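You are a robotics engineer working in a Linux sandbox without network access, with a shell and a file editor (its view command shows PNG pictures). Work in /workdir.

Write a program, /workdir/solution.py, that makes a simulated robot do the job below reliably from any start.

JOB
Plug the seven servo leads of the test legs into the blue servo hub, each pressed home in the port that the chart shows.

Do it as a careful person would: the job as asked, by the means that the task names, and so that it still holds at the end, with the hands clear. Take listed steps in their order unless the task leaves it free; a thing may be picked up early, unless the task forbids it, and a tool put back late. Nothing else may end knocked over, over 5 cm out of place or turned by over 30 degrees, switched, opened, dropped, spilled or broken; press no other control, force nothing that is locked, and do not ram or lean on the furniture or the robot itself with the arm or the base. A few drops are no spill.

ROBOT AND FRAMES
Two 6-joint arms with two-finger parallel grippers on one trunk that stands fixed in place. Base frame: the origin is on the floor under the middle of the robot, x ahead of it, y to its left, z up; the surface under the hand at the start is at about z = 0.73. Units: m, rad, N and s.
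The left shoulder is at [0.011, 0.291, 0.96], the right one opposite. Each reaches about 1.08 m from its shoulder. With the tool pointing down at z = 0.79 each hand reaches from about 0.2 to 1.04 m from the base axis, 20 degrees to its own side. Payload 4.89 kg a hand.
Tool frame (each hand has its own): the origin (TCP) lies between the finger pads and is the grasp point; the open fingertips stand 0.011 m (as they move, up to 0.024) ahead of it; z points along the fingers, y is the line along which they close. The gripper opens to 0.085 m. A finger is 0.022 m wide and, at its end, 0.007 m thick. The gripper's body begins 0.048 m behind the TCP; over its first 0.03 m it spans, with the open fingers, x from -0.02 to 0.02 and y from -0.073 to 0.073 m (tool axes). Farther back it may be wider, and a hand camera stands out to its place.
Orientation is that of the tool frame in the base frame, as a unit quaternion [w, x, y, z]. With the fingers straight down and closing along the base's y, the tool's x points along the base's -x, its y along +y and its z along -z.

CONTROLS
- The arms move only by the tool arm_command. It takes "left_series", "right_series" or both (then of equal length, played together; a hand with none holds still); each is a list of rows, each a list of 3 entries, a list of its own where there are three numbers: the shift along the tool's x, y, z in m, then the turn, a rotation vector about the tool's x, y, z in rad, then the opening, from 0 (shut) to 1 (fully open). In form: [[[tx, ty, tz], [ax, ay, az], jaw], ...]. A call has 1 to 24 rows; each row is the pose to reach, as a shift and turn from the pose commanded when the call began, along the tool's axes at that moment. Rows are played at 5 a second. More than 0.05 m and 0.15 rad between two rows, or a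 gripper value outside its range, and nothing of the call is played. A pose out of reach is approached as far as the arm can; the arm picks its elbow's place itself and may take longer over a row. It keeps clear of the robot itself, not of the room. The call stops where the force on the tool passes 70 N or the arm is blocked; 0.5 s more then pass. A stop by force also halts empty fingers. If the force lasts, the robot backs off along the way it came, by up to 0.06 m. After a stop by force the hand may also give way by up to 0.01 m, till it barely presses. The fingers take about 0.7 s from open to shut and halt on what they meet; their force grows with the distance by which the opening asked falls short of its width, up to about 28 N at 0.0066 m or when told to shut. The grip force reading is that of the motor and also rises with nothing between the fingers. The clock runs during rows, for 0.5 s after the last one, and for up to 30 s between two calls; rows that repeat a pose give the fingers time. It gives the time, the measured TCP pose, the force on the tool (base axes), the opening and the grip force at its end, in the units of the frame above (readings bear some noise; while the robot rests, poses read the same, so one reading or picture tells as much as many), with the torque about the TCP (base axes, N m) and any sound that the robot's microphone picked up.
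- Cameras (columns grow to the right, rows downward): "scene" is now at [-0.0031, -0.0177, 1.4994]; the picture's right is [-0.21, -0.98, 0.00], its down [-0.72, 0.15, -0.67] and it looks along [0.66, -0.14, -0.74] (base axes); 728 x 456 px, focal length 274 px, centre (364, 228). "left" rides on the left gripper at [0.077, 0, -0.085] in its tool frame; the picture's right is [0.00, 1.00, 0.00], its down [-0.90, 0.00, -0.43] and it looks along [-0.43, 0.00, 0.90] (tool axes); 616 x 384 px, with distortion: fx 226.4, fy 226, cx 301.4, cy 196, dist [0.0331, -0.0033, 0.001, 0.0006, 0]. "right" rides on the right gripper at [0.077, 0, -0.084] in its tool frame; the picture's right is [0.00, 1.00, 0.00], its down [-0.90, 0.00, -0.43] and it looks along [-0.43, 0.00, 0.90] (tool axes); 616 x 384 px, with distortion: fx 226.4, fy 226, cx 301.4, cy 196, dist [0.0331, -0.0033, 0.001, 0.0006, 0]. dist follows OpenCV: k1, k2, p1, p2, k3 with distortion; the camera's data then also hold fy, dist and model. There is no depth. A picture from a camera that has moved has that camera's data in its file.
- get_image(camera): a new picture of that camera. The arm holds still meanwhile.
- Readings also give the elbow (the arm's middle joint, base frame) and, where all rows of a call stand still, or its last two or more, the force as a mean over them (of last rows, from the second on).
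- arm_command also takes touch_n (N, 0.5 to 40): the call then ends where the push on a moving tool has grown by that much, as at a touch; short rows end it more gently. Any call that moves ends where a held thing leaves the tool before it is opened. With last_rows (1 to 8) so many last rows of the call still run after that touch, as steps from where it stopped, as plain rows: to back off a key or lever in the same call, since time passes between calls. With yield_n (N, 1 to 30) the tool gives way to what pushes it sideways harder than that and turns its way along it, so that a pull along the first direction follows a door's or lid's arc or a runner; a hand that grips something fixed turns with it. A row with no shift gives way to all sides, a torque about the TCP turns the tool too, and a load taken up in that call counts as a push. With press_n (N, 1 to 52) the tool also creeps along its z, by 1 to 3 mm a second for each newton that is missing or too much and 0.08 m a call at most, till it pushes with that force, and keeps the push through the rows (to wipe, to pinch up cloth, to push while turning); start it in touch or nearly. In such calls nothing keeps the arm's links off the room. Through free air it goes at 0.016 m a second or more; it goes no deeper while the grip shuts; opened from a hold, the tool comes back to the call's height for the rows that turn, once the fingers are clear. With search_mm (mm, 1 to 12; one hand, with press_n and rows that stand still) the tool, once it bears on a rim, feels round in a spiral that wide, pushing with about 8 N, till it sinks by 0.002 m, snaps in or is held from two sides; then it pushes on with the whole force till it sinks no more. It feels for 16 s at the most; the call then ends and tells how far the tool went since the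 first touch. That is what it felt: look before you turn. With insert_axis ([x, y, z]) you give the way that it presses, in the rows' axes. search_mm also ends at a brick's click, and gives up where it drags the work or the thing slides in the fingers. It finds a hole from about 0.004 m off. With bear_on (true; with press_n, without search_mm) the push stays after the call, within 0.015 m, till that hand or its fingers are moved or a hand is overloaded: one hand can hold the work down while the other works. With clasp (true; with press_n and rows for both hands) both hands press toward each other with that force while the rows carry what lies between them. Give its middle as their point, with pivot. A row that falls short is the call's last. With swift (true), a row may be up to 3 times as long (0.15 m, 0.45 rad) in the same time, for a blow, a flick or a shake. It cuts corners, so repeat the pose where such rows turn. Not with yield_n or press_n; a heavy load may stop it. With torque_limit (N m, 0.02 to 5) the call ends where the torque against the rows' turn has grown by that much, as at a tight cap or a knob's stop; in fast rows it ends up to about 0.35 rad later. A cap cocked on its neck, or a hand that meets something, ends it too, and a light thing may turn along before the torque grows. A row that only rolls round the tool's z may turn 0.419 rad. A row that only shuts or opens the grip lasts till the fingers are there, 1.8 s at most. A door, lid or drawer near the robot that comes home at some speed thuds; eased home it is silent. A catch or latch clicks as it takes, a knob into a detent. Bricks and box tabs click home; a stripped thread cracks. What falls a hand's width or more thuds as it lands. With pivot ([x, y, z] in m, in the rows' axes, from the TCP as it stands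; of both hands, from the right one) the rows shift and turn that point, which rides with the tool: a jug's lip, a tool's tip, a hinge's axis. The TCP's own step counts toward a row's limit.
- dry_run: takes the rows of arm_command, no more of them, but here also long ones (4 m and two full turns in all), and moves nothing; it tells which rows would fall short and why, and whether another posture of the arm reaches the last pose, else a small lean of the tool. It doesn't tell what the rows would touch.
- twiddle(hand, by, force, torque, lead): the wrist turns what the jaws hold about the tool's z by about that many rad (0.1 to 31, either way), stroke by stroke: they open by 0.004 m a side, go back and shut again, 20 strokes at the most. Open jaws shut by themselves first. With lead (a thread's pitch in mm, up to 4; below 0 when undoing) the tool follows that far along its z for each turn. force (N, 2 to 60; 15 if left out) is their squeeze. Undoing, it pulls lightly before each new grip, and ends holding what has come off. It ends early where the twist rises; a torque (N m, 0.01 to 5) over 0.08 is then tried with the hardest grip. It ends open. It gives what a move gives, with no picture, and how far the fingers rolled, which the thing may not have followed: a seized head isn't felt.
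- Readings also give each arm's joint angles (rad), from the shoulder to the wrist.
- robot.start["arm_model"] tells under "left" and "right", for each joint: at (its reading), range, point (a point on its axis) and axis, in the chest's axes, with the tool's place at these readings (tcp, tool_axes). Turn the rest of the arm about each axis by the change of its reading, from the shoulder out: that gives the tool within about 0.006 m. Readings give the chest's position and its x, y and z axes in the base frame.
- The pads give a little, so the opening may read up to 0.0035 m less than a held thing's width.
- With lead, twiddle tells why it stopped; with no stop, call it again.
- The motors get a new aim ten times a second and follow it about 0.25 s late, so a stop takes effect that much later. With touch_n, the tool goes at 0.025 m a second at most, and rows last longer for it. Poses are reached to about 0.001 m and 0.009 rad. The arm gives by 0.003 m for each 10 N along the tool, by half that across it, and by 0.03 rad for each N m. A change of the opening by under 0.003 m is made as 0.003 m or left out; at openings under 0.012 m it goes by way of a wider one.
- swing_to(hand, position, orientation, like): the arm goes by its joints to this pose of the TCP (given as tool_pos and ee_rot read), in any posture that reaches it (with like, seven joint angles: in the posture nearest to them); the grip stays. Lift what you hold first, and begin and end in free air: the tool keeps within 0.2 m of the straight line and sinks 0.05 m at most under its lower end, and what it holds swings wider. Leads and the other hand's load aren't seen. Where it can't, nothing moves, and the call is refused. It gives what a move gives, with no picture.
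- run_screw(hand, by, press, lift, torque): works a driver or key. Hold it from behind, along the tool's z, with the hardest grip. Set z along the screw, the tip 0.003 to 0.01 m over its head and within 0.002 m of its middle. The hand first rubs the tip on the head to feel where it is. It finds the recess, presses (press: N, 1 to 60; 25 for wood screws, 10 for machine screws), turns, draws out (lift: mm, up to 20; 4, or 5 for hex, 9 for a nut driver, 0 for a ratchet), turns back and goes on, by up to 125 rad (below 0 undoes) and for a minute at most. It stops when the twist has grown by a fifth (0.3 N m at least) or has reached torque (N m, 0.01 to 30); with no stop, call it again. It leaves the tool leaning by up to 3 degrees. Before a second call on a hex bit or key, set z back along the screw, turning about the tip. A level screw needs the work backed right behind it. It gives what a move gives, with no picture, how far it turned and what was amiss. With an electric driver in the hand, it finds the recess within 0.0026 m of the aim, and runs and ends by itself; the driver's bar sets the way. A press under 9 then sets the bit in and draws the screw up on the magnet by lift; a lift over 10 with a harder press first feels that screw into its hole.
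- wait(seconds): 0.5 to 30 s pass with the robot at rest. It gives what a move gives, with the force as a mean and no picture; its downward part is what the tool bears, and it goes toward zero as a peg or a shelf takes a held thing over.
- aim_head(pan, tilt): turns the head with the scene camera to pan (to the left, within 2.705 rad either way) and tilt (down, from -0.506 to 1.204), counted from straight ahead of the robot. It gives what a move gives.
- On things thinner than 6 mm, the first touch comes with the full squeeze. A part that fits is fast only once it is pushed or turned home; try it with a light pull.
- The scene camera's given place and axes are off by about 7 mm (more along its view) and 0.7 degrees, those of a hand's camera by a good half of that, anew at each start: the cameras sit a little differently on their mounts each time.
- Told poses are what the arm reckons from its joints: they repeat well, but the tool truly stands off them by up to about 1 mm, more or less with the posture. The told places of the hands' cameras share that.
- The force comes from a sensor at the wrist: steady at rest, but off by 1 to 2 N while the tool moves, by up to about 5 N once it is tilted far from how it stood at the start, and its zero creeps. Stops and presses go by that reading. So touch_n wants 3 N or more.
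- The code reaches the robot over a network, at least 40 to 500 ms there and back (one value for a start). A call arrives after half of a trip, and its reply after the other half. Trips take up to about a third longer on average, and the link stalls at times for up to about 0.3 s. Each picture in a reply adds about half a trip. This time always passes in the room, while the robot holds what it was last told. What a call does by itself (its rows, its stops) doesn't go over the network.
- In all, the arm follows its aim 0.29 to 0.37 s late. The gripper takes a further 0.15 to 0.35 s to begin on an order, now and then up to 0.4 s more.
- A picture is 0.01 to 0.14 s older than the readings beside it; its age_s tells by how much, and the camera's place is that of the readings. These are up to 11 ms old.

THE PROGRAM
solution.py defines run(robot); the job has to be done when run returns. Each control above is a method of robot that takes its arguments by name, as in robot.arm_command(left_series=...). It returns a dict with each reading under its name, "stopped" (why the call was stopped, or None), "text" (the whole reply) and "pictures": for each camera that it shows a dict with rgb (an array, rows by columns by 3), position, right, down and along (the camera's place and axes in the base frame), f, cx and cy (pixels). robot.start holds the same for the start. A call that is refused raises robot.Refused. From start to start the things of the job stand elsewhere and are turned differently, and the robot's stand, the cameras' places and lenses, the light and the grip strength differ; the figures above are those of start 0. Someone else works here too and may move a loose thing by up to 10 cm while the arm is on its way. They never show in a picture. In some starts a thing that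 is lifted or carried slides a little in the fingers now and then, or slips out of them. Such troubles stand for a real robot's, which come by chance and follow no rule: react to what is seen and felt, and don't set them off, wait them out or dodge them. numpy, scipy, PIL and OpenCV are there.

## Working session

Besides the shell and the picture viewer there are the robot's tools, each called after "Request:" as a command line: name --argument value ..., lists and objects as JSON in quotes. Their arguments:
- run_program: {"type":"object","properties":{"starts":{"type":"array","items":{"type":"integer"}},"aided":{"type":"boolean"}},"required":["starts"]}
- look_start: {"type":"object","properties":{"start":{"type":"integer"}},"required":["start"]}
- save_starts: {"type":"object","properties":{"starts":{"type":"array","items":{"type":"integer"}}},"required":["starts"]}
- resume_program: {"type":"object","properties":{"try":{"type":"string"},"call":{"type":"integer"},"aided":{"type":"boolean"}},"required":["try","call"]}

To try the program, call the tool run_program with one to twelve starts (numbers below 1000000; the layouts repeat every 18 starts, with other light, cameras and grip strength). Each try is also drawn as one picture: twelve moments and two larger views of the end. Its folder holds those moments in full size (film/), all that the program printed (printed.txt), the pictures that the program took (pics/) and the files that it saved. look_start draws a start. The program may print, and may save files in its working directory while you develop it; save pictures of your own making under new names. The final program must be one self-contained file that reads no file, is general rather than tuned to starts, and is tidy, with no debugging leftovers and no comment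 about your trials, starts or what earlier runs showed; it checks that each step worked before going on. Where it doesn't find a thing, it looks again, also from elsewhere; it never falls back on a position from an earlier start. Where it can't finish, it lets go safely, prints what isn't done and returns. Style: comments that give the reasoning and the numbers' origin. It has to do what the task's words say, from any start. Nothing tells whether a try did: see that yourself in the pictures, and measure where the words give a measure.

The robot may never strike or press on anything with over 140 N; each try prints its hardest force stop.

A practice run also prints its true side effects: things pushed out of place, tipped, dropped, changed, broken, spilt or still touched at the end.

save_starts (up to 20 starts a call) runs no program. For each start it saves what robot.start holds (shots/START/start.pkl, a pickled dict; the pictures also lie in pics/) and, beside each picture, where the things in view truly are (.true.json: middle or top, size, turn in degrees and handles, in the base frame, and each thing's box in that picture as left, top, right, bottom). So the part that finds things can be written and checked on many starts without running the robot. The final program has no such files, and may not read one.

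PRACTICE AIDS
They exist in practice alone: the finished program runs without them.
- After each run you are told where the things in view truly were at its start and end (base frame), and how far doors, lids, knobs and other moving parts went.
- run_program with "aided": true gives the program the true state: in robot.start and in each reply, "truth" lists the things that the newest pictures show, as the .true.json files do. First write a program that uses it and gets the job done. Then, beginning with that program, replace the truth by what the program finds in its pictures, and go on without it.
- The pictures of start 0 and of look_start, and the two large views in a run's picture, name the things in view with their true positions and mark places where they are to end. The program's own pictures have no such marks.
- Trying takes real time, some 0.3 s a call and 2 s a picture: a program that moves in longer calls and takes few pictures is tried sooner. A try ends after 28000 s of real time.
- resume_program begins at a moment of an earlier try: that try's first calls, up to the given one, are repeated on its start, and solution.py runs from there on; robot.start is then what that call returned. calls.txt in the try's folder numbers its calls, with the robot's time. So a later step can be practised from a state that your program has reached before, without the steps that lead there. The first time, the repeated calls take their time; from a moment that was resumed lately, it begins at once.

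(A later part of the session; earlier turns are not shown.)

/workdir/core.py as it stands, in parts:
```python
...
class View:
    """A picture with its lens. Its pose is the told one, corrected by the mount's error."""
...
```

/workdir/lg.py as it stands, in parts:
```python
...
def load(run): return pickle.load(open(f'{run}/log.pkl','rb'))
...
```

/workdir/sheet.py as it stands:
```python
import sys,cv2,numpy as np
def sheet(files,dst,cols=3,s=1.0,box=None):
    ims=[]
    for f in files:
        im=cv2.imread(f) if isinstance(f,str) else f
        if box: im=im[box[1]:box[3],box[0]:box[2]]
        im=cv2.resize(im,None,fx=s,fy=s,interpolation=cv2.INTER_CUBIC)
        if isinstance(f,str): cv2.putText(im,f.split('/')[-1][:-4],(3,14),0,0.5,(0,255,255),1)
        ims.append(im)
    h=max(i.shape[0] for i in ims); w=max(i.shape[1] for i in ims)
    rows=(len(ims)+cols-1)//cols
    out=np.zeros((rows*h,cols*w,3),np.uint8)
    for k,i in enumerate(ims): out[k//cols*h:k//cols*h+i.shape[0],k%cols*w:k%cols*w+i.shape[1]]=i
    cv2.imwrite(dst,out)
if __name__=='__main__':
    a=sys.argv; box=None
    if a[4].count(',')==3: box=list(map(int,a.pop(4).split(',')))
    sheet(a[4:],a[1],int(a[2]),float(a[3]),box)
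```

```bash
cd /workdir && for s in 2 11 13; do echo == $s; grep -E "white|legs|hub" runs/015_start$s/detail.txt | cut -c1-220 | head -32; done
```

```text
== 2
#4 find_hub 0.62 
#16 right hub [ 0.5562 -0.1508  0.7605] 0.16169585347202614 [-0.0024  0.0001 -0.0076  0.0002  0.0004 -0.0037]
#19 find_hub 0.73 
#31 left hub [ 0.5572 -0.1499  0.7612] 0.011160484604610499 [ 0.0017 -0.     -0.008   0.0019  0.0076  0.0006]
#31 find_legs 0.35 
#38 find_lying white 0.29 c [0.549  0.0476 0.7367] yaw -8 tilt 90 up 1.00
#44 find_lying white 0.69 c [ 0.6438 -0.0886  0.736 ] yaw 7 tilt 90 up 1.00
#49 legs [ 0.1979  0.0003 -0.03  ] {'purple': 3, 'orange': 6, 'green': 2, 'white': 4, 'blue': 0, 'yellow': 5, 'red': 1} ['white', 'green', 'purple', 'orange', 'yellow', 'red', 'blue']
#55 find_lying white 0.74 c [ 0.6452 -0.0877  0.7367] yaw 8 tilt 90 up 1.00
#55 find_tumbled white 0.53 c [ 0.5565 -0.2056  0.7501] yaw 167 tilt 20 up -0.34
#55 white located c [ 0.6452 -0.0877  0.7367] yaw 8 tilt 90 up 1.00 truth [0.644, -0.088, 0.735] yaw 8.0 tilt 90
#65 PRINT white laid out from c [ 0.6452 -0.0877  0.7367] yaw 8 tilt 90 up 1.00 to c [ 0.6288 -0.0886  0.7367] yaw 7 tilt 90 up 1.00
#70 find_lying white 0.76 c [ 0.6296 -0.0892  0.7367] yaw 8 tilt 90 up 1.00
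#70 white located c [ 0.6296 -0.0892  0.7367] yaw 8 tilt 90 up 1.00 truth [0.628, -0.089, 0.735] yaw 8.0 tilt 90
#76 PRINT white plug: it has shifted into a tight place
#84 find_lying white 0.28 c [ 0.5577 -0.1212  0.7367] yaw -8 tilt 90 up 1.00
#84 find_tumbled white 0.54 c [ 0.5568 -0.205   0.7541] yaw 174 tilt 25 up -0.42
#90 find_lying white 0.31 c [ 0.562  -0.2219  0.736 ] yaw 173 tilt 90 up 1.00
#90 find_tumbled white 0.52 c [ 0.543  -0.1509  0.8003] yaw 10 tilt 118 up 0.33
#90 white located c [ 0.543  -0.1509  0.8003] yaw 10 tilt 118 up 0.33 truth [0.635, -0.088, 0.735] yaw 29.0 tilt 90
#96 PRINT white plug: the fingers shut to 0.0 mm
#105 find_lying white 0.58 c [ 0.6344 -0.0886  0.736 ] yaw 28 tilt 90 up 1.00
#105 find_tumbled white 0.53 c [ 0.5581 -0.2069  0.7548] yaw -2 tilt 84 up 0.94
#111 find_lying white 0.76 c [ 0.636  -0.0878  0.7367] yaw 29 tilt 90 up 1.00
#111 white located c [ 0.636  -0.0878  0.7367] yaw 29 tilt 90 up 1.00 truth [0.635, -0.088, 0.735] yaw 29.0 tilt 90
#120 PRINT white laid out from c [ 0.636  -0.0878  0.7367] yaw 29 tilt 90 up 1.00 to c [ 0.6288 -0.1036  0.7367] yaw 7 tilt 90 up 1.00
#125 find_lying white 0.29 c [ 0.5597 -0.1237  0.7367] yaw 269 tilt 90 up 1.00
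#125 find_tumbled white 0.53 c [ 0.5574 -0.1207  0.7587] yaw -0 tilt 91 up 1.00
#130 find_lying white 0.33 c [ 0.566  -0.0919  0.7367] yaw 269 tilt 90 up 1.00
#130 find_tumbled white 0.54 c [ 0.5583 -0.1493  0.756 ] yaw -0 tilt 89 up 0.96
#130 white located c [ 0.5583 -0.1493  0.756 ] yaw -0 tilt 89 up 0.96 truth [0.632, -0.1, 0.735] yaw 23.0 tilt 90
#130 PRINT white plug: the fingers cannot get at it
== 11
#4 find_hub 0.60 
#16 right hub [ 0.5555 -0.0488  0.7597] -0.08682774380460617 [ 0.0008  0.0025 -0.0054 -0.0002  0.0033  0.008 ]
#19 find_hub 0.65 
#31 left hub [ 0.5552 -0.0501  0.7607] -0.030349421274554974 [-0.0001 -0.0009 -0.0013 -0.0114 -0.0036 -0.0005]
#31 find_legs 0.27 
#38 find_lying white 0.28 c [0.6262 0.1182 0.7362] yaw 245 tilt 90 up 1.00
#44 find_lying white 0.58 c [ 0.6309 -0.0467  0.7352] yaw -3 tilt 90 up 1.00
#49 legs [ 0.1983  0.0005 -0.03  ] {'purple': 3, 'orange': 6, 'green': 2, 'white': 4, 'blue': 0, 'yellow': 5, 'red': 1} ['white', 'green', 'purple', 'orange', 'yellow', 'red', 'blue']
#55 find_lying white 0.47 c [ 0.6304 -0.0479  0.7362] yaw -4 tilt 90 up 1.00
#55 find_tumbled white 0.50 c [ 0.5553 -0.1165  0.7582] yaw 179 tilt 58 up -0.85
#61 find_lying white 0.26 c [ 0.5529 -0.0833  0.7352] yaw 174 tilt 90 up 1.00
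#61 find_tumbled white 0.45 c [ 0.555  -0.0611  0.752 ] yaw 177 tilt 46 up -0.72
#66 find_lying white 0.31 c [ 0.5385 -0.0835  0.7352] yaw 90 tilt 90 up 1.00
#66 find_tumbled white 0.49 c [ 0.5336 -0.0768  0.7455] yaw 269 tilt 23 up 0.38
#72 find_lying white 0.29 c [0.6077 0.0839 0.7362] yaw -2 tilt 90 up 1.00
#72 find_tumbled white 0.57 c [0.5521 0.0198 0.7675] yaw 163 tilt 125 up 0.72
#77 find_lying white 0.30 c [0.5614 0.0397 0.7362] yaw 9 tilt 90 up 1.00
#77 find_tumbled white 0.53 c [0.5563 0.007  0.7575] yaw 1 tilt 92 up 0.93
#77 white located c [0.5563 0.007  0.7575] yaw 1 tilt 92 up 0.93 truth [0.631, -0.048, 0.735] yaw -3.0 tilt 90
#77 PRINT white plug: the fingers cannot get at it
#84 find_lying white 0.30 c [0.5613 0.0412 0.7362] yaw 7 tilt 90 up 1.00
#84 find_tumbled white 0.52 c [ 0.5602 -0.1138  0.7462] yaw 203 tilt 41 up 0.58
#90 find_lying white 0.32 c [ 0.561  -0.1191  0.7352] yaw 172 tilt 90 up 1.00
#90 find_tumbled white 0.50 c [ 0.5584 -0.1172  0.7496] yaw 193 tilt 50 up -0.72
#95 find_lying white 0.30 c [ 0.5383 -0.0836  0.7352] yaw 89 tilt 90 up 1.00
#95 find_tumbled white 0.48 c [ 0.5333 -0.0765  0.7472] yaw -89 tilt 23 up 0.39
#100 find_lying white 0.32 c [ 0.5567 -0.0794  0.7352] yaw -89 tilt 90 up 1.00
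#100 find_tumbled white 0.49 c [0.5552 0.0437 0.7527] yaw 5 tilt 35 up -0.57
#106 find_lying white 0.28 c [0.6242 0.1184 0.7362] yaw 235 tilt 90 up 1.00
#106 find_tumbled white 0.58 c [0.55   0.0248 0.7728] yaw 162 tilt 124 up -0.72
#111 find_lying white 0.32 c [0.6092 0.0791 0.7362] yaw 1 tilt 90 up 1.00
#111 find_tumbled white 0.53 c [0.5564 0.0069 0.7578] yaw 1 tilt 92 up 0.93
== 13
#4 find_hub 0.39 
#16 right hub [ 0.656  -0.1006  0.7602] -0.18517287849888855 [ 0.0022 -0.0002 -0.0049  0.005   0.0008  0.0014]
#19 find_hub 0.61 
#32 left hub [ 0.6565 -0.0996  0.7604] -0.05567212856505838 [ 0.0018 -0.0022 -0.0045 -0.0047  0.0006  0.0027]
#32 find_legs 0.31 
#39 find_lying white 0.24 c [0.6421 0.2408 0.7359] yaw -15 tilt 90 up 1.00
#45 find_lying white 0.68 c [ 0.7402 -0.035   0.7357] yaw -2 tilt 90 up 1.00
#50 legs [ 0.1985  0.0006 -0.03  ] {'purple': 3, 'orange': 6, 'green': 2, 'white': 4, 'blue': 0, 'yellow': 5, 'red': 1} ['white', 'green', 'purple', 'orange', 'yellow', 'red', 'blue']
#56 find_lying white 0.30 c [ 0.6542 -0.0098  0.7359] yaw -0 tilt 90 up 1.00
#56 find_tumbled white 0.52 c [ 0.6564 -0.0429  0.7582] yaw -0 tilt 92 up 1.00
#61 find_lying white 0.30 c [ 0.6628 -0.009   0.7359] yaw 8 tilt 90 up 1.00
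#61 find_tumbled white 0.53 c [ 0.6573 -0.0706  0.7577] yaw 0 tilt 90 up 0.95
#61 white located c [ 0.6573 -0.0706  0.7577] yaw 0 tilt 90 up 0.95 truth [0.74, -0.034, 0.735] yaw -2.0 tilt 90
#61 PRINT white plug: the fingers cannot get at it
#68 find_lying white 0.65 c [ 0.7407 -0.0348  0.7359] yaw -2 tilt 90 up 1.00
#68 find_tumbled white 0.53 c [ 0.6625 -0.1931  0.7429] yaw 208 tilt 39 up 0.56
#73 find_lying white 0.73 c [ 0.7412 -0.0341  0.7359] yaw -2 tilt 90 up 1.00
#73 find_tumbled white 0.73 c [ 0.7413 -0.034   0.736 ] yaw -2 tilt 92 up 1.00
#73 white located c [ 0.7412 -0.0341  0.7359] yaw -2 tilt 90 up 1.00 truth [0.74, -0.034, 0.735] yaw -2.0 tilt 90
#82 white picked c [ 0.7409 -0.0353  0.7357] yaw 1 tilt 90 up 1.00 truth [0.741, -0.034, 0.735] yaw 2.0 tilt 90 hold [-0.285   0.     -0.0396] right 0.022 0.0153
#85 white regard [-0.285   1.2866 -0.3766] c [ 0.6564 -0.1303  0.8099] yaw 21 tilt 0 up 0.00 truth [0.656, -0.129, 0.81] yaw 89.0 tilt 1
#87 white regard [-0.285   1.1213 -0.4103] c [ 0.6553 -0.1286  0.7842] yaw 29 tilt 0 up 0.00 truth [0.655, -0.127, 0.784] yaw 89.0 tilt 1
#259 find_lying white 0.33 c [ 0.8107 -0.0234  0.7359] yaw 267 tilt 90 up 1.00
#259 find_tumbled white 0.44 c [ 0.6579 -0.1434  0.7746] yaw -6 tilt 69 up 0.94
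#265 find_lying white 0.34 c [ 0.6571 -0.1313  0.7357] yaw 269 tilt 90 up 1.00
#265 find_tumbled white 0.43 c [ 0.6549 -0.1283  0.736 ] yaw -6 tilt 79 up 0.71
#270 find_lying white 0.32 c [ 0.6392 -0.0722  0.7357] yaw 92 tilt 90 up 1.00
#270 find_tumbled white 0.44 c [ 0.6338 -0.1574  0.7468] yaw 257 tilt 25 up 0.42
#276 find_lying white 0.37 c [ 0.818  -0.0253  0.7359] yaw 205 tilt 90 up 1.00
#276 find_tumbled white 0.44 c [ 0.8009 -0.0092  0.763 ] yaw -81 tilt 102 up 0.67
#281 find_lying white 0.25 c [0.6617 0.0268 0.7359] yaw -77 tilt 90 up 1.00
#281 find_tumbled white 0.43 c [ 0.6602 -0.0078  0.7975] yaw -17 tilt 147 up 0.54
```

```bash
cd /workdir && cat lg.py && python3 lg.py runs/015_start13 '^(5[3-9]|6[0-9]|7[0-3]) ' v/a.png 3 1
```

```text
import sys,pickle,cv2,numpy as np,re
from sheet import sheet
def load(run): return pickle.load(open(f'{run}/log.pkl','rb'))
def show(run,pat,dst='v/a.png',cols=3,s=1.0,box=None,gamma=1.0):
    ims=[]
    for n,tag,c,st,g in load(run):
        if re.search(pat,f'{n} {tag} {c}'):
            im=g['pictures'][c]['rgb'][...,::-1].copy()
            if box: im=im[box[1]:box[3],box[0]:box[2]]
            im=(255*(im/255.)**gamma).astype(np.uint8)
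            im=cv2.resize(im,None,fx=s,fy=s,interpolation=cv2.INTER_CUBIC)
            cv2.putText(im,f'{n} {tag} {c}',(3,14),0,0.5,(0,255,255),1); ims.append(im)
    sheet(ims,dst,cols); print(len(ims))
if __name__=='__main__':
    a=sys.argv
    show(a[1],a[2],a[3] if len(a)>3 else 'v/a.png',int(a[4]) if len(a)>4 else 3,float(a[5]) if len(a)>5 else 1,list(map(int,a[6].split(','))) if len(a)>6 else None,float(a[7]) if len(a)>7 else 1)
8
```

View /workdir/v/a.png

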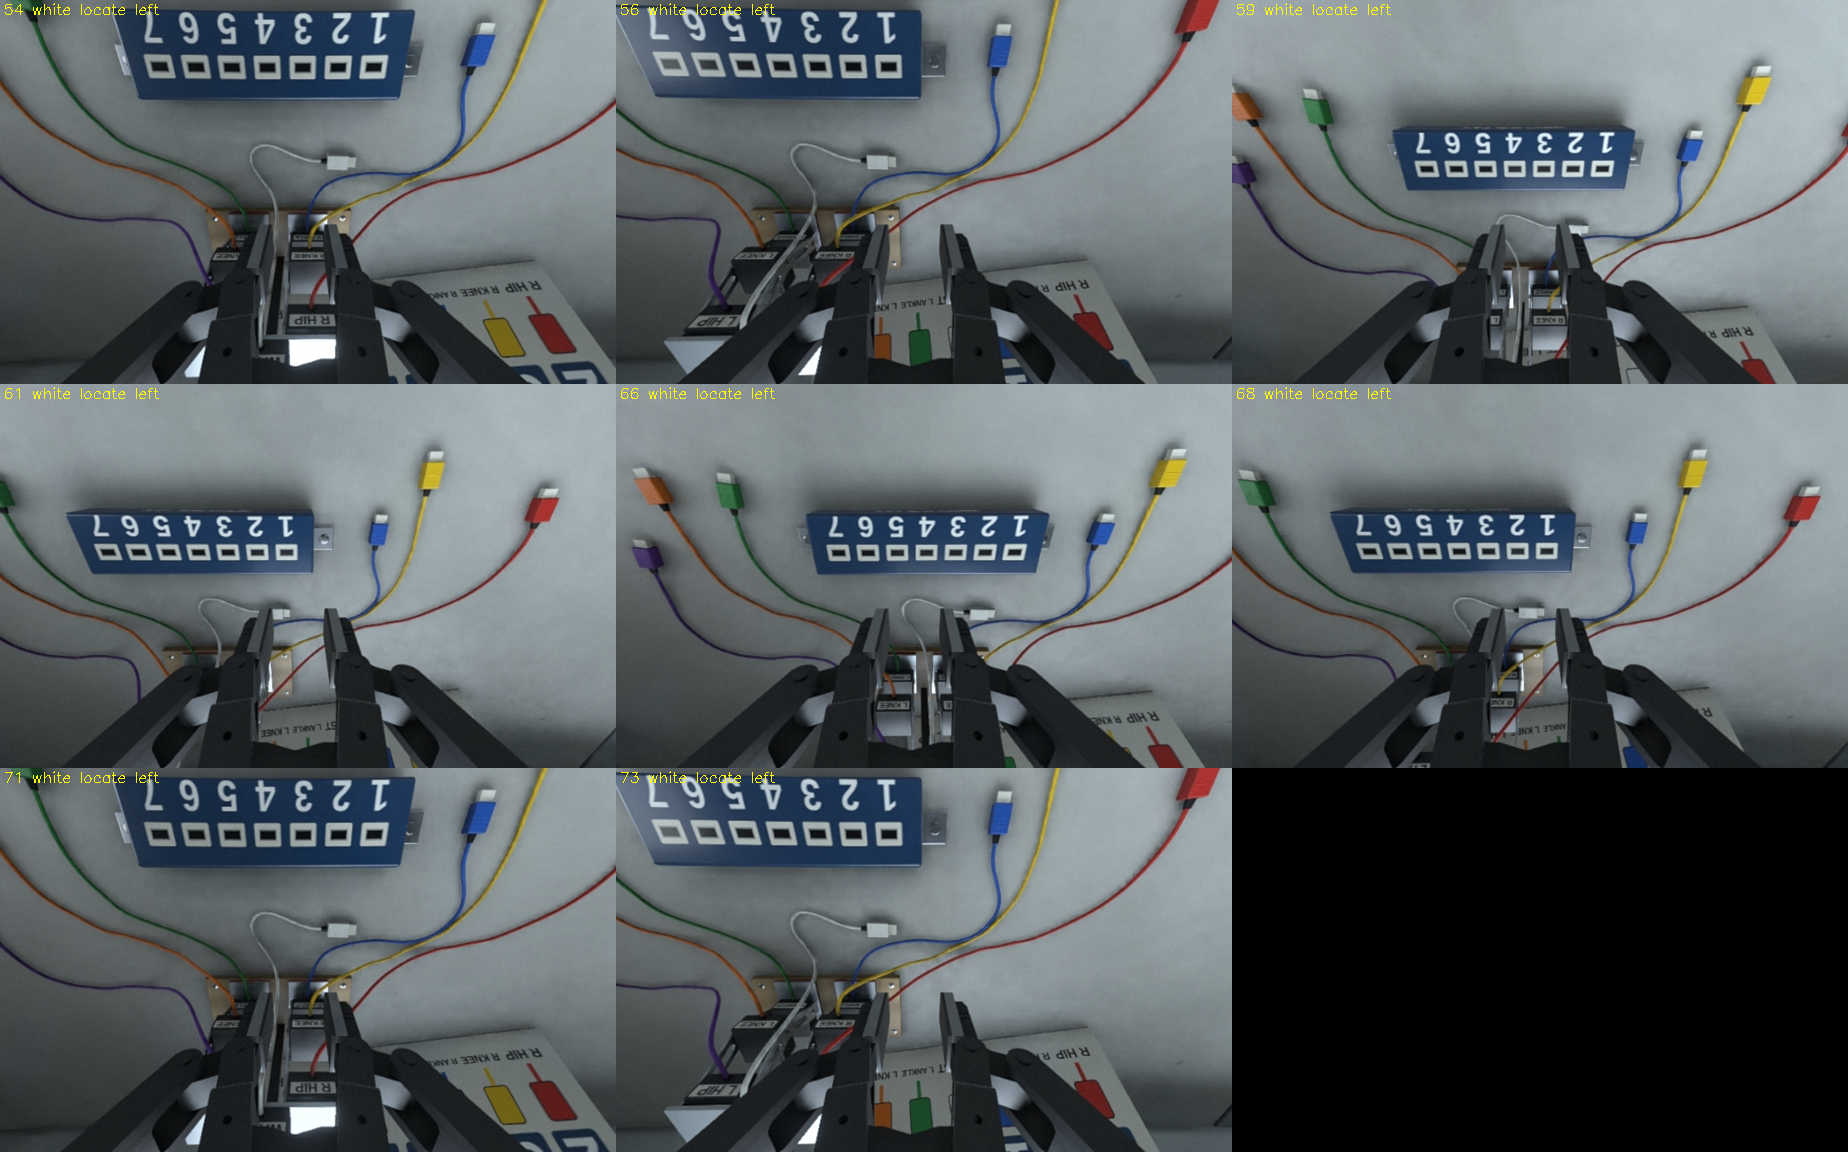

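```bash
cd /workdir && python3 lg.py runs/015_start2 '^(5[3-9]|[6-7][0-9]|10[9]|11[0-9]|12[0-5]) ' v/a.png 3 1; python3 lg.py runs/015_start13 '^25[0-9] inspect' v/b.png 2 1.5; sed -n '/^#55 /,/^#125 /p' runs/015_start2/detail.txt | cut -c1-200; grep -E "inspect" runs/015_start13/detail.txt | head -14;  grep -E "fit inspect" runs/015_start*/detail.txt | awk '{printf "%s ", $4; if (NR%7==0) print $1}'
```

```text
9
2
#55 find_lying white 0.74 c [ 0.6452 -0.0877  0.7367] yaw 8 tilt 90 up 1.00
#55 find_tumbled white 0.53 c [ 0.5565 -0.2056  0.7501] yaw 167 tilt 20 up -0.34
#55 white located c [ 0.6452 -0.0877  0.7367] yaw 8 tilt 90 up 1.00 truth [0.644, -0.088, 0.735] yaw 8.0 tilt 90
#65 PRINT white laid out from c [ 0.6452 -0.0877  0.7367] yaw 8 tilt 90 up 1.00 to c [ 0.6288 -0.0886  0.7367] yaw 7 tilt 90 up 1.00
#70 find_lying white 0.76 c [ 0.6296 -0.0892  0.7367] yaw 8 tilt 90 up 1.00
#70 white located c [ 0.6296 -0.0892  0.7367] yaw 8 tilt 90 up 1.00 truth [0.628, -0.089, 0.735] yaw 8.0 tilt 90
#76   fit pick 0.80
#76 PRINT white plug: it has shifted into a tight place
#84 find_lying white 0.28 c [ 0.5577 -0.1212  0.7367] yaw -8 tilt 90 up 1.00
#84 find_tumbled white 0.54 c [ 0.5568 -0.205   0.7541] yaw 174 tilt 25 up -0.42
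#90 find_lying white 0.31 c [ 0.562  -0.2219  0.736 ] yaw 173 tilt 90 up 1.00
#90 find_tumbled white 0.52 c [ 0.543  -0.1509  0.8003] yaw 10 tilt 118 up 0.33
#90 white located c [ 0.543  -0.1509  0.8003] yaw 10 tilt 118 up 0.33 truth [0.635, -0.088, 0.735] yaw 29.0 tilt 90
#96 PRINT white plug: the fingers shut to 0.0 mm
#105 find_lying white 0.58 c [ 0.6344 -0.0886  0.736 ] yaw 28 tilt 90 up 1.00
#105 find_tumbled white 0.53 c [ 0.5581 -0.2069  0.7548] yaw -2 tilt 84 up 0.94
#111 find_lying white 0.76 c [ 0.636  -0.0878  0.7367] yaw 29 tilt 90 up 1.00
#111 white located c [ 0.636  -0.0878  0.7367] yaw 29 tilt 90 up 1.00 truth [0.635, -0.088, 0.735] yaw 29.0 tilt 90
#120 PRINT white laid out from c [ 0.636  -0.0878  0.7367] yaw 29 tilt 90 up 1.00 to c [ 0.6288 -0.1036  0.7367] yaw 7 tilt 90 up 1.00
#125 find_lying white 0.29 c [ 0.5597 -0.1237  0.7367] yaw 269 tilt 90 up 1.00
#254   fit inspect 0.41
#254   fit inspect 0.58
#254   fit inspect 0.35
#254   fit inspect 0.24
#254   fit inspect 0.49
#254   fit inspect 0.55
#254   fit inspect 0.42
#254 inspect purple c [ 0.6566 -0.0998  0.7708] yaw 24 tilt 1 up 0.01 truth [0.656, -0.1, 0.77] yaw 90.0 tilt 0
#254 inspect orange c [ 0.6576 -0.1841  0.7696] yaw 63 tilt 7 up 0.11 truth [0.656, -0.184, 0.77] yaw 90.0 tilt 0
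#254 inspect green c [ 0.6568 -0.0723  0.7717] yaw 18 tilt 4 up 0.02 truth [0.656, -0.072, 0.771] yaw 89.0 tilt 3
#254 inspect blue c [ 0.6569 -0.0157  0.7711] yaw 66 tilt 2 up 0.03 truth [0.656, -0.016, 0.77] yaw 90.0 tilt 1
#254 inspect yellow c [ 0.6567 -0.1556  0.7704] yaw 90 tilt 1 up 0.02 truth [0.656, -0.156, 0.77] yaw 90.0 tilt 0
#254 inspect red c [ 0.6564 -0.044   0.7714] yaw -26 tilt 3 up -0.02 truth [0.656, -0.044, 0.77] yaw 90.0 tilt 0
#897   fit inspect 0.44
0.40 0.55 0.32 0.15 0.40 0.52 0.37 runs/015_start11/detail.txt:#387
0.46 0.57 0.39 0.13 0.35 0.57 0.49 runs/015_start11/detail.txt:#448
0.49 0.59 0.36 0.32 0.38 0.53 0.43 runs/015_start11/detail.txt:#537
0.41 0.58 0.35 0.24 0.49 0.55 0.42 runs/015_start13/detail.txt:#254
0.44 0.58 0.37 0.25 0.43 0.58 0.46 runs/015_start13/detail.txt:#897
0.44 0.58 0.37 0.24 0.43 0.59 0.47 runs/015_start13/detail.txt:#1541
0.42 0.58 0.37 0.22 0.43 0.57 0.44 runs/015_start13/detail.txt:#2185
0.59 0.60 0.49 0.19 0.54 0.58 0.55 runs/015_start2/detail.txt:#338
0.59 0.59 0.33 0.16 0.53 0.59 0.55 runs/015_start2/detail.txt:#462
0.58 0.60 0.52 0.15 0.53 0.61 0.57 runs/015_start2/detail.txt:#586
0.58 0.59 0.51 0.17 0.54 0.61 0.58 runs/015_start2/detail.txt:#710
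0.55 0.56 0.48 0.46 0.52 0.56 0.52 runs/015_start5/detail.txt:#277
```

View /workdir/v/a.png

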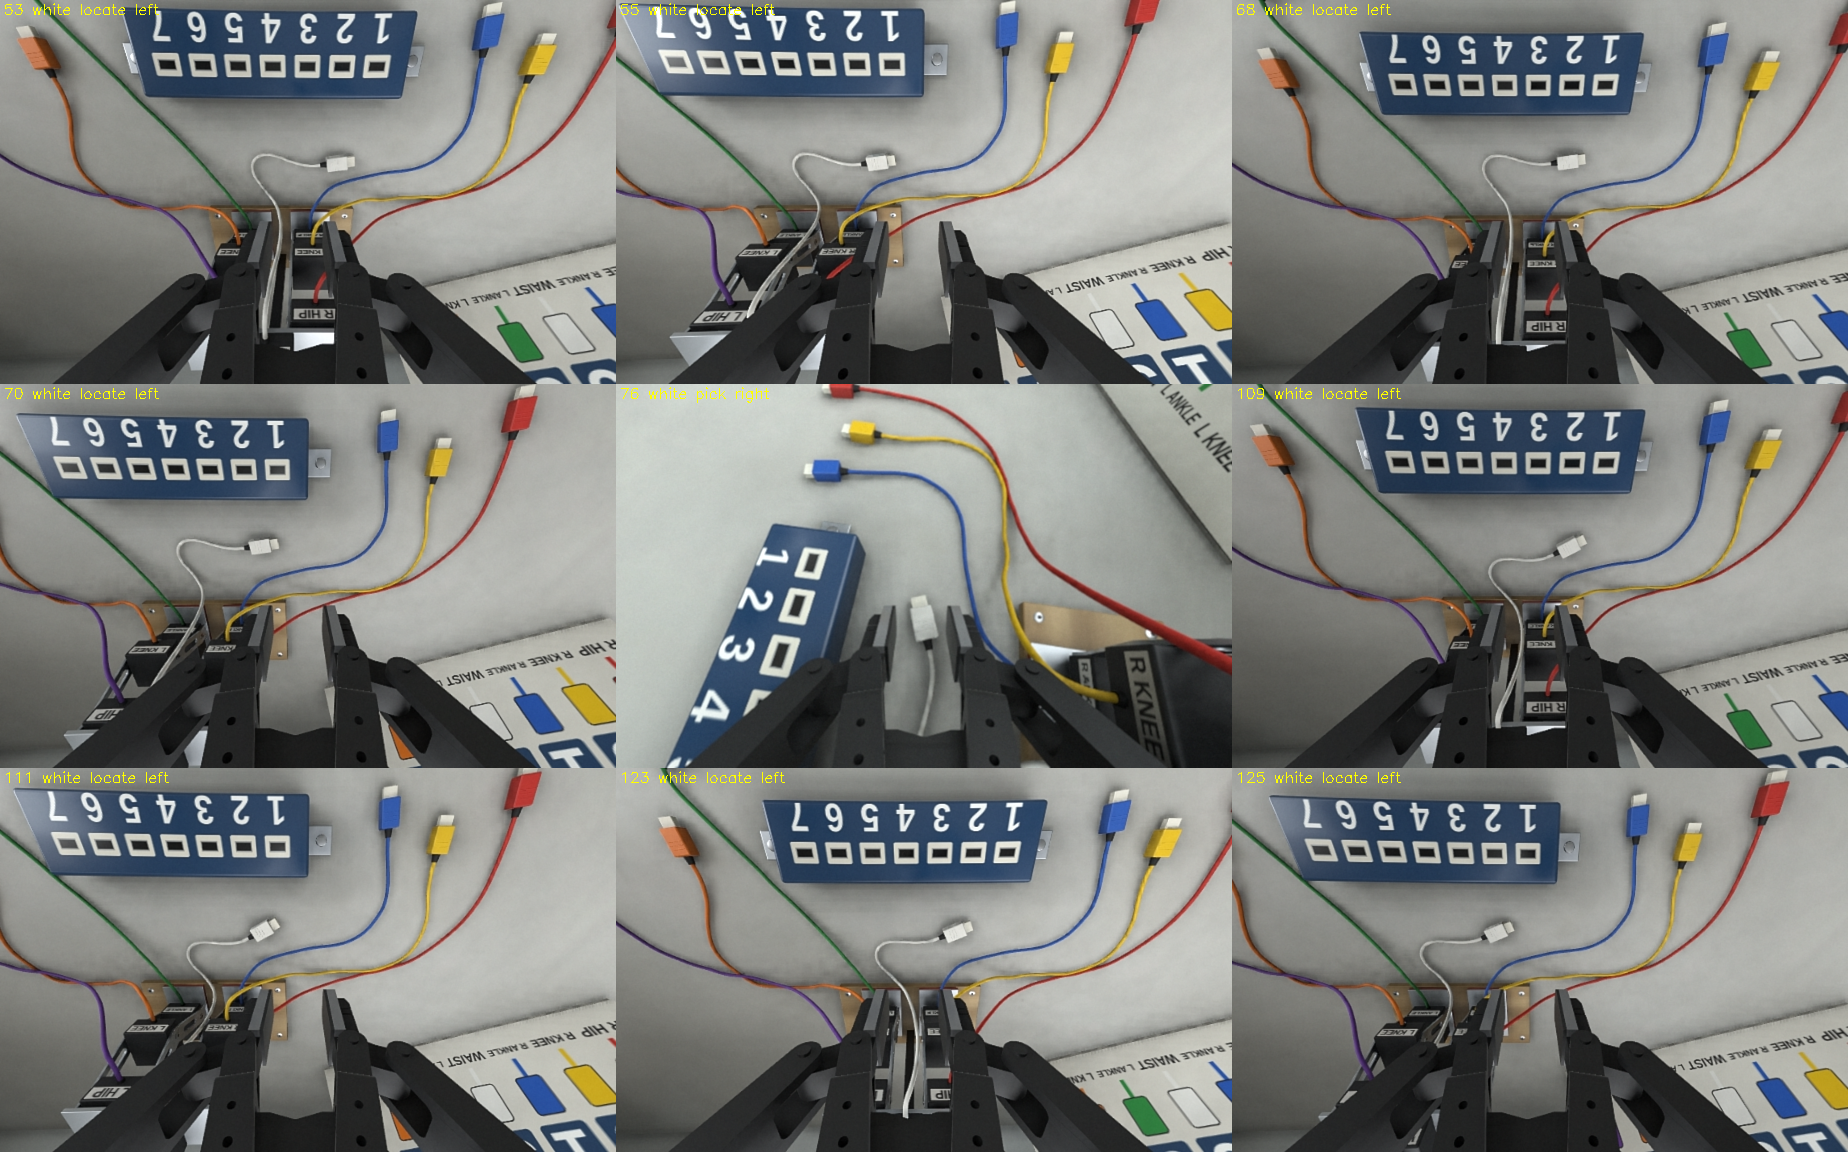

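View /workdir/v/b.png

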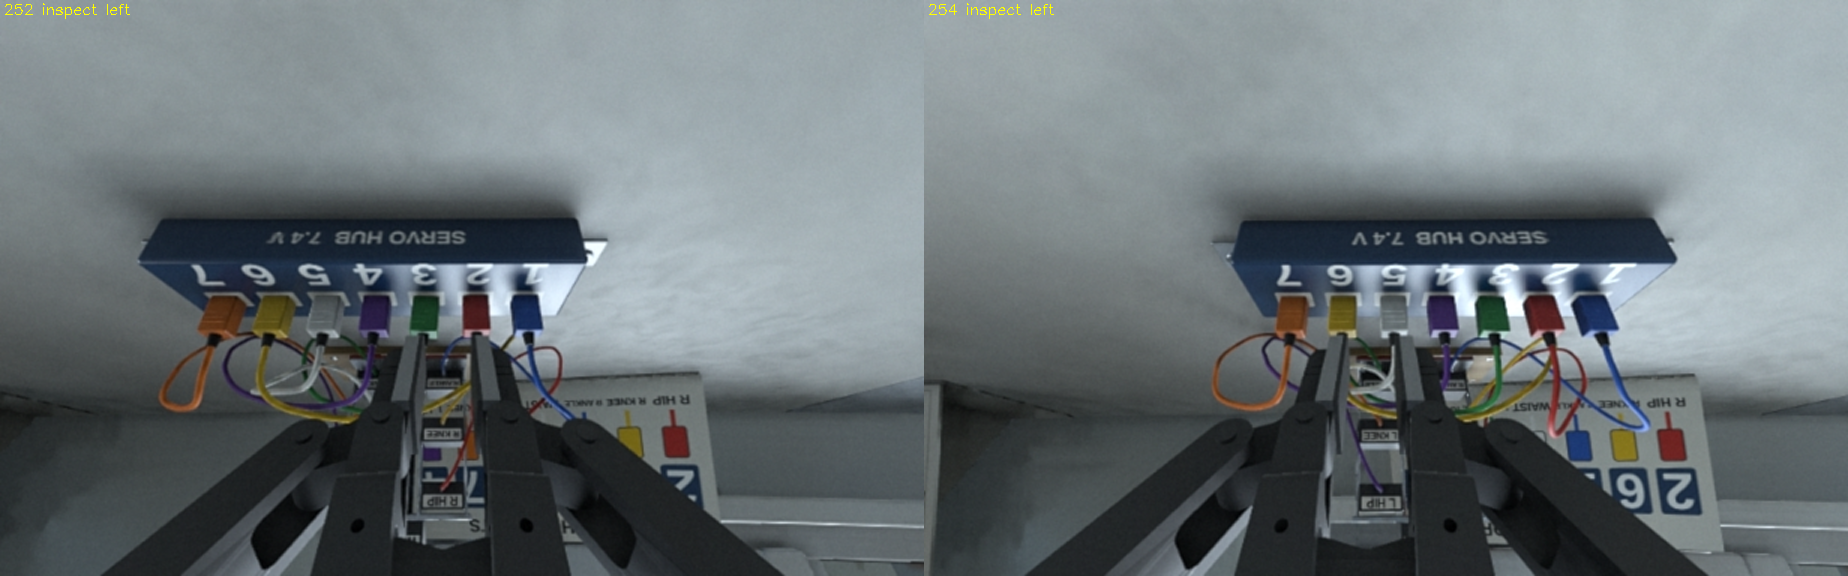

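```bash
cd /workdir && python3 lg.py runs/015_start11 '^(4[2-4]|5[3-5]|49[3-9]|50[0-4]) ' v/a.png 3 1; sed -n '/^#480 /,/^#530 /p' runs/015_start11/detail.txt | cut -c1-200; grep -h cpu runs/015_start*/detail.txt; cat > t20.py <<'E'
import sys,pickle,time,numpy as np
from core import *
np.set_printoptions(precision=3,suppress=True,linewidth=200)
def pairs(run,pat):
    import re
    L=pickle.load(open(f'{run}/log.pkl','rb')); M=pickle.load(open(f'{run}/meta.pkl','rb'))
    out=[]
    for a,b in zip(L,L[1:]):
        if b[0]-a[0]==2 and a[2]==b[2] and re.search(pat,a[1]) and a[1]==b[1]:
            c=a[2]; hub,mount=M[c]
            views=[View(x[4]['pictures'][c],mount) for x in(a,b)]
            mid=(np.array(a[3][c+'_tool_pos'])+b[3][c+'_tool_pos'])/2-[0.01,0,0]
            tr={t['name']:t for x in(a,b) for t in x[4].get('truth',[])}
            out.append((b[0],views,mid,hub,tr))
    return out
E
ls shots | head -30; ls shots/0
```

```text
7
#541 cpu 100.625454558
#2189 cpu 522.605157672
#714 cpu 72.195034099
#281 cpu 20.274293231999998
0
1
10
11
12
13
14
15
16
17
2
3
4
5
6
7
8
9
pics
start.pkl
```

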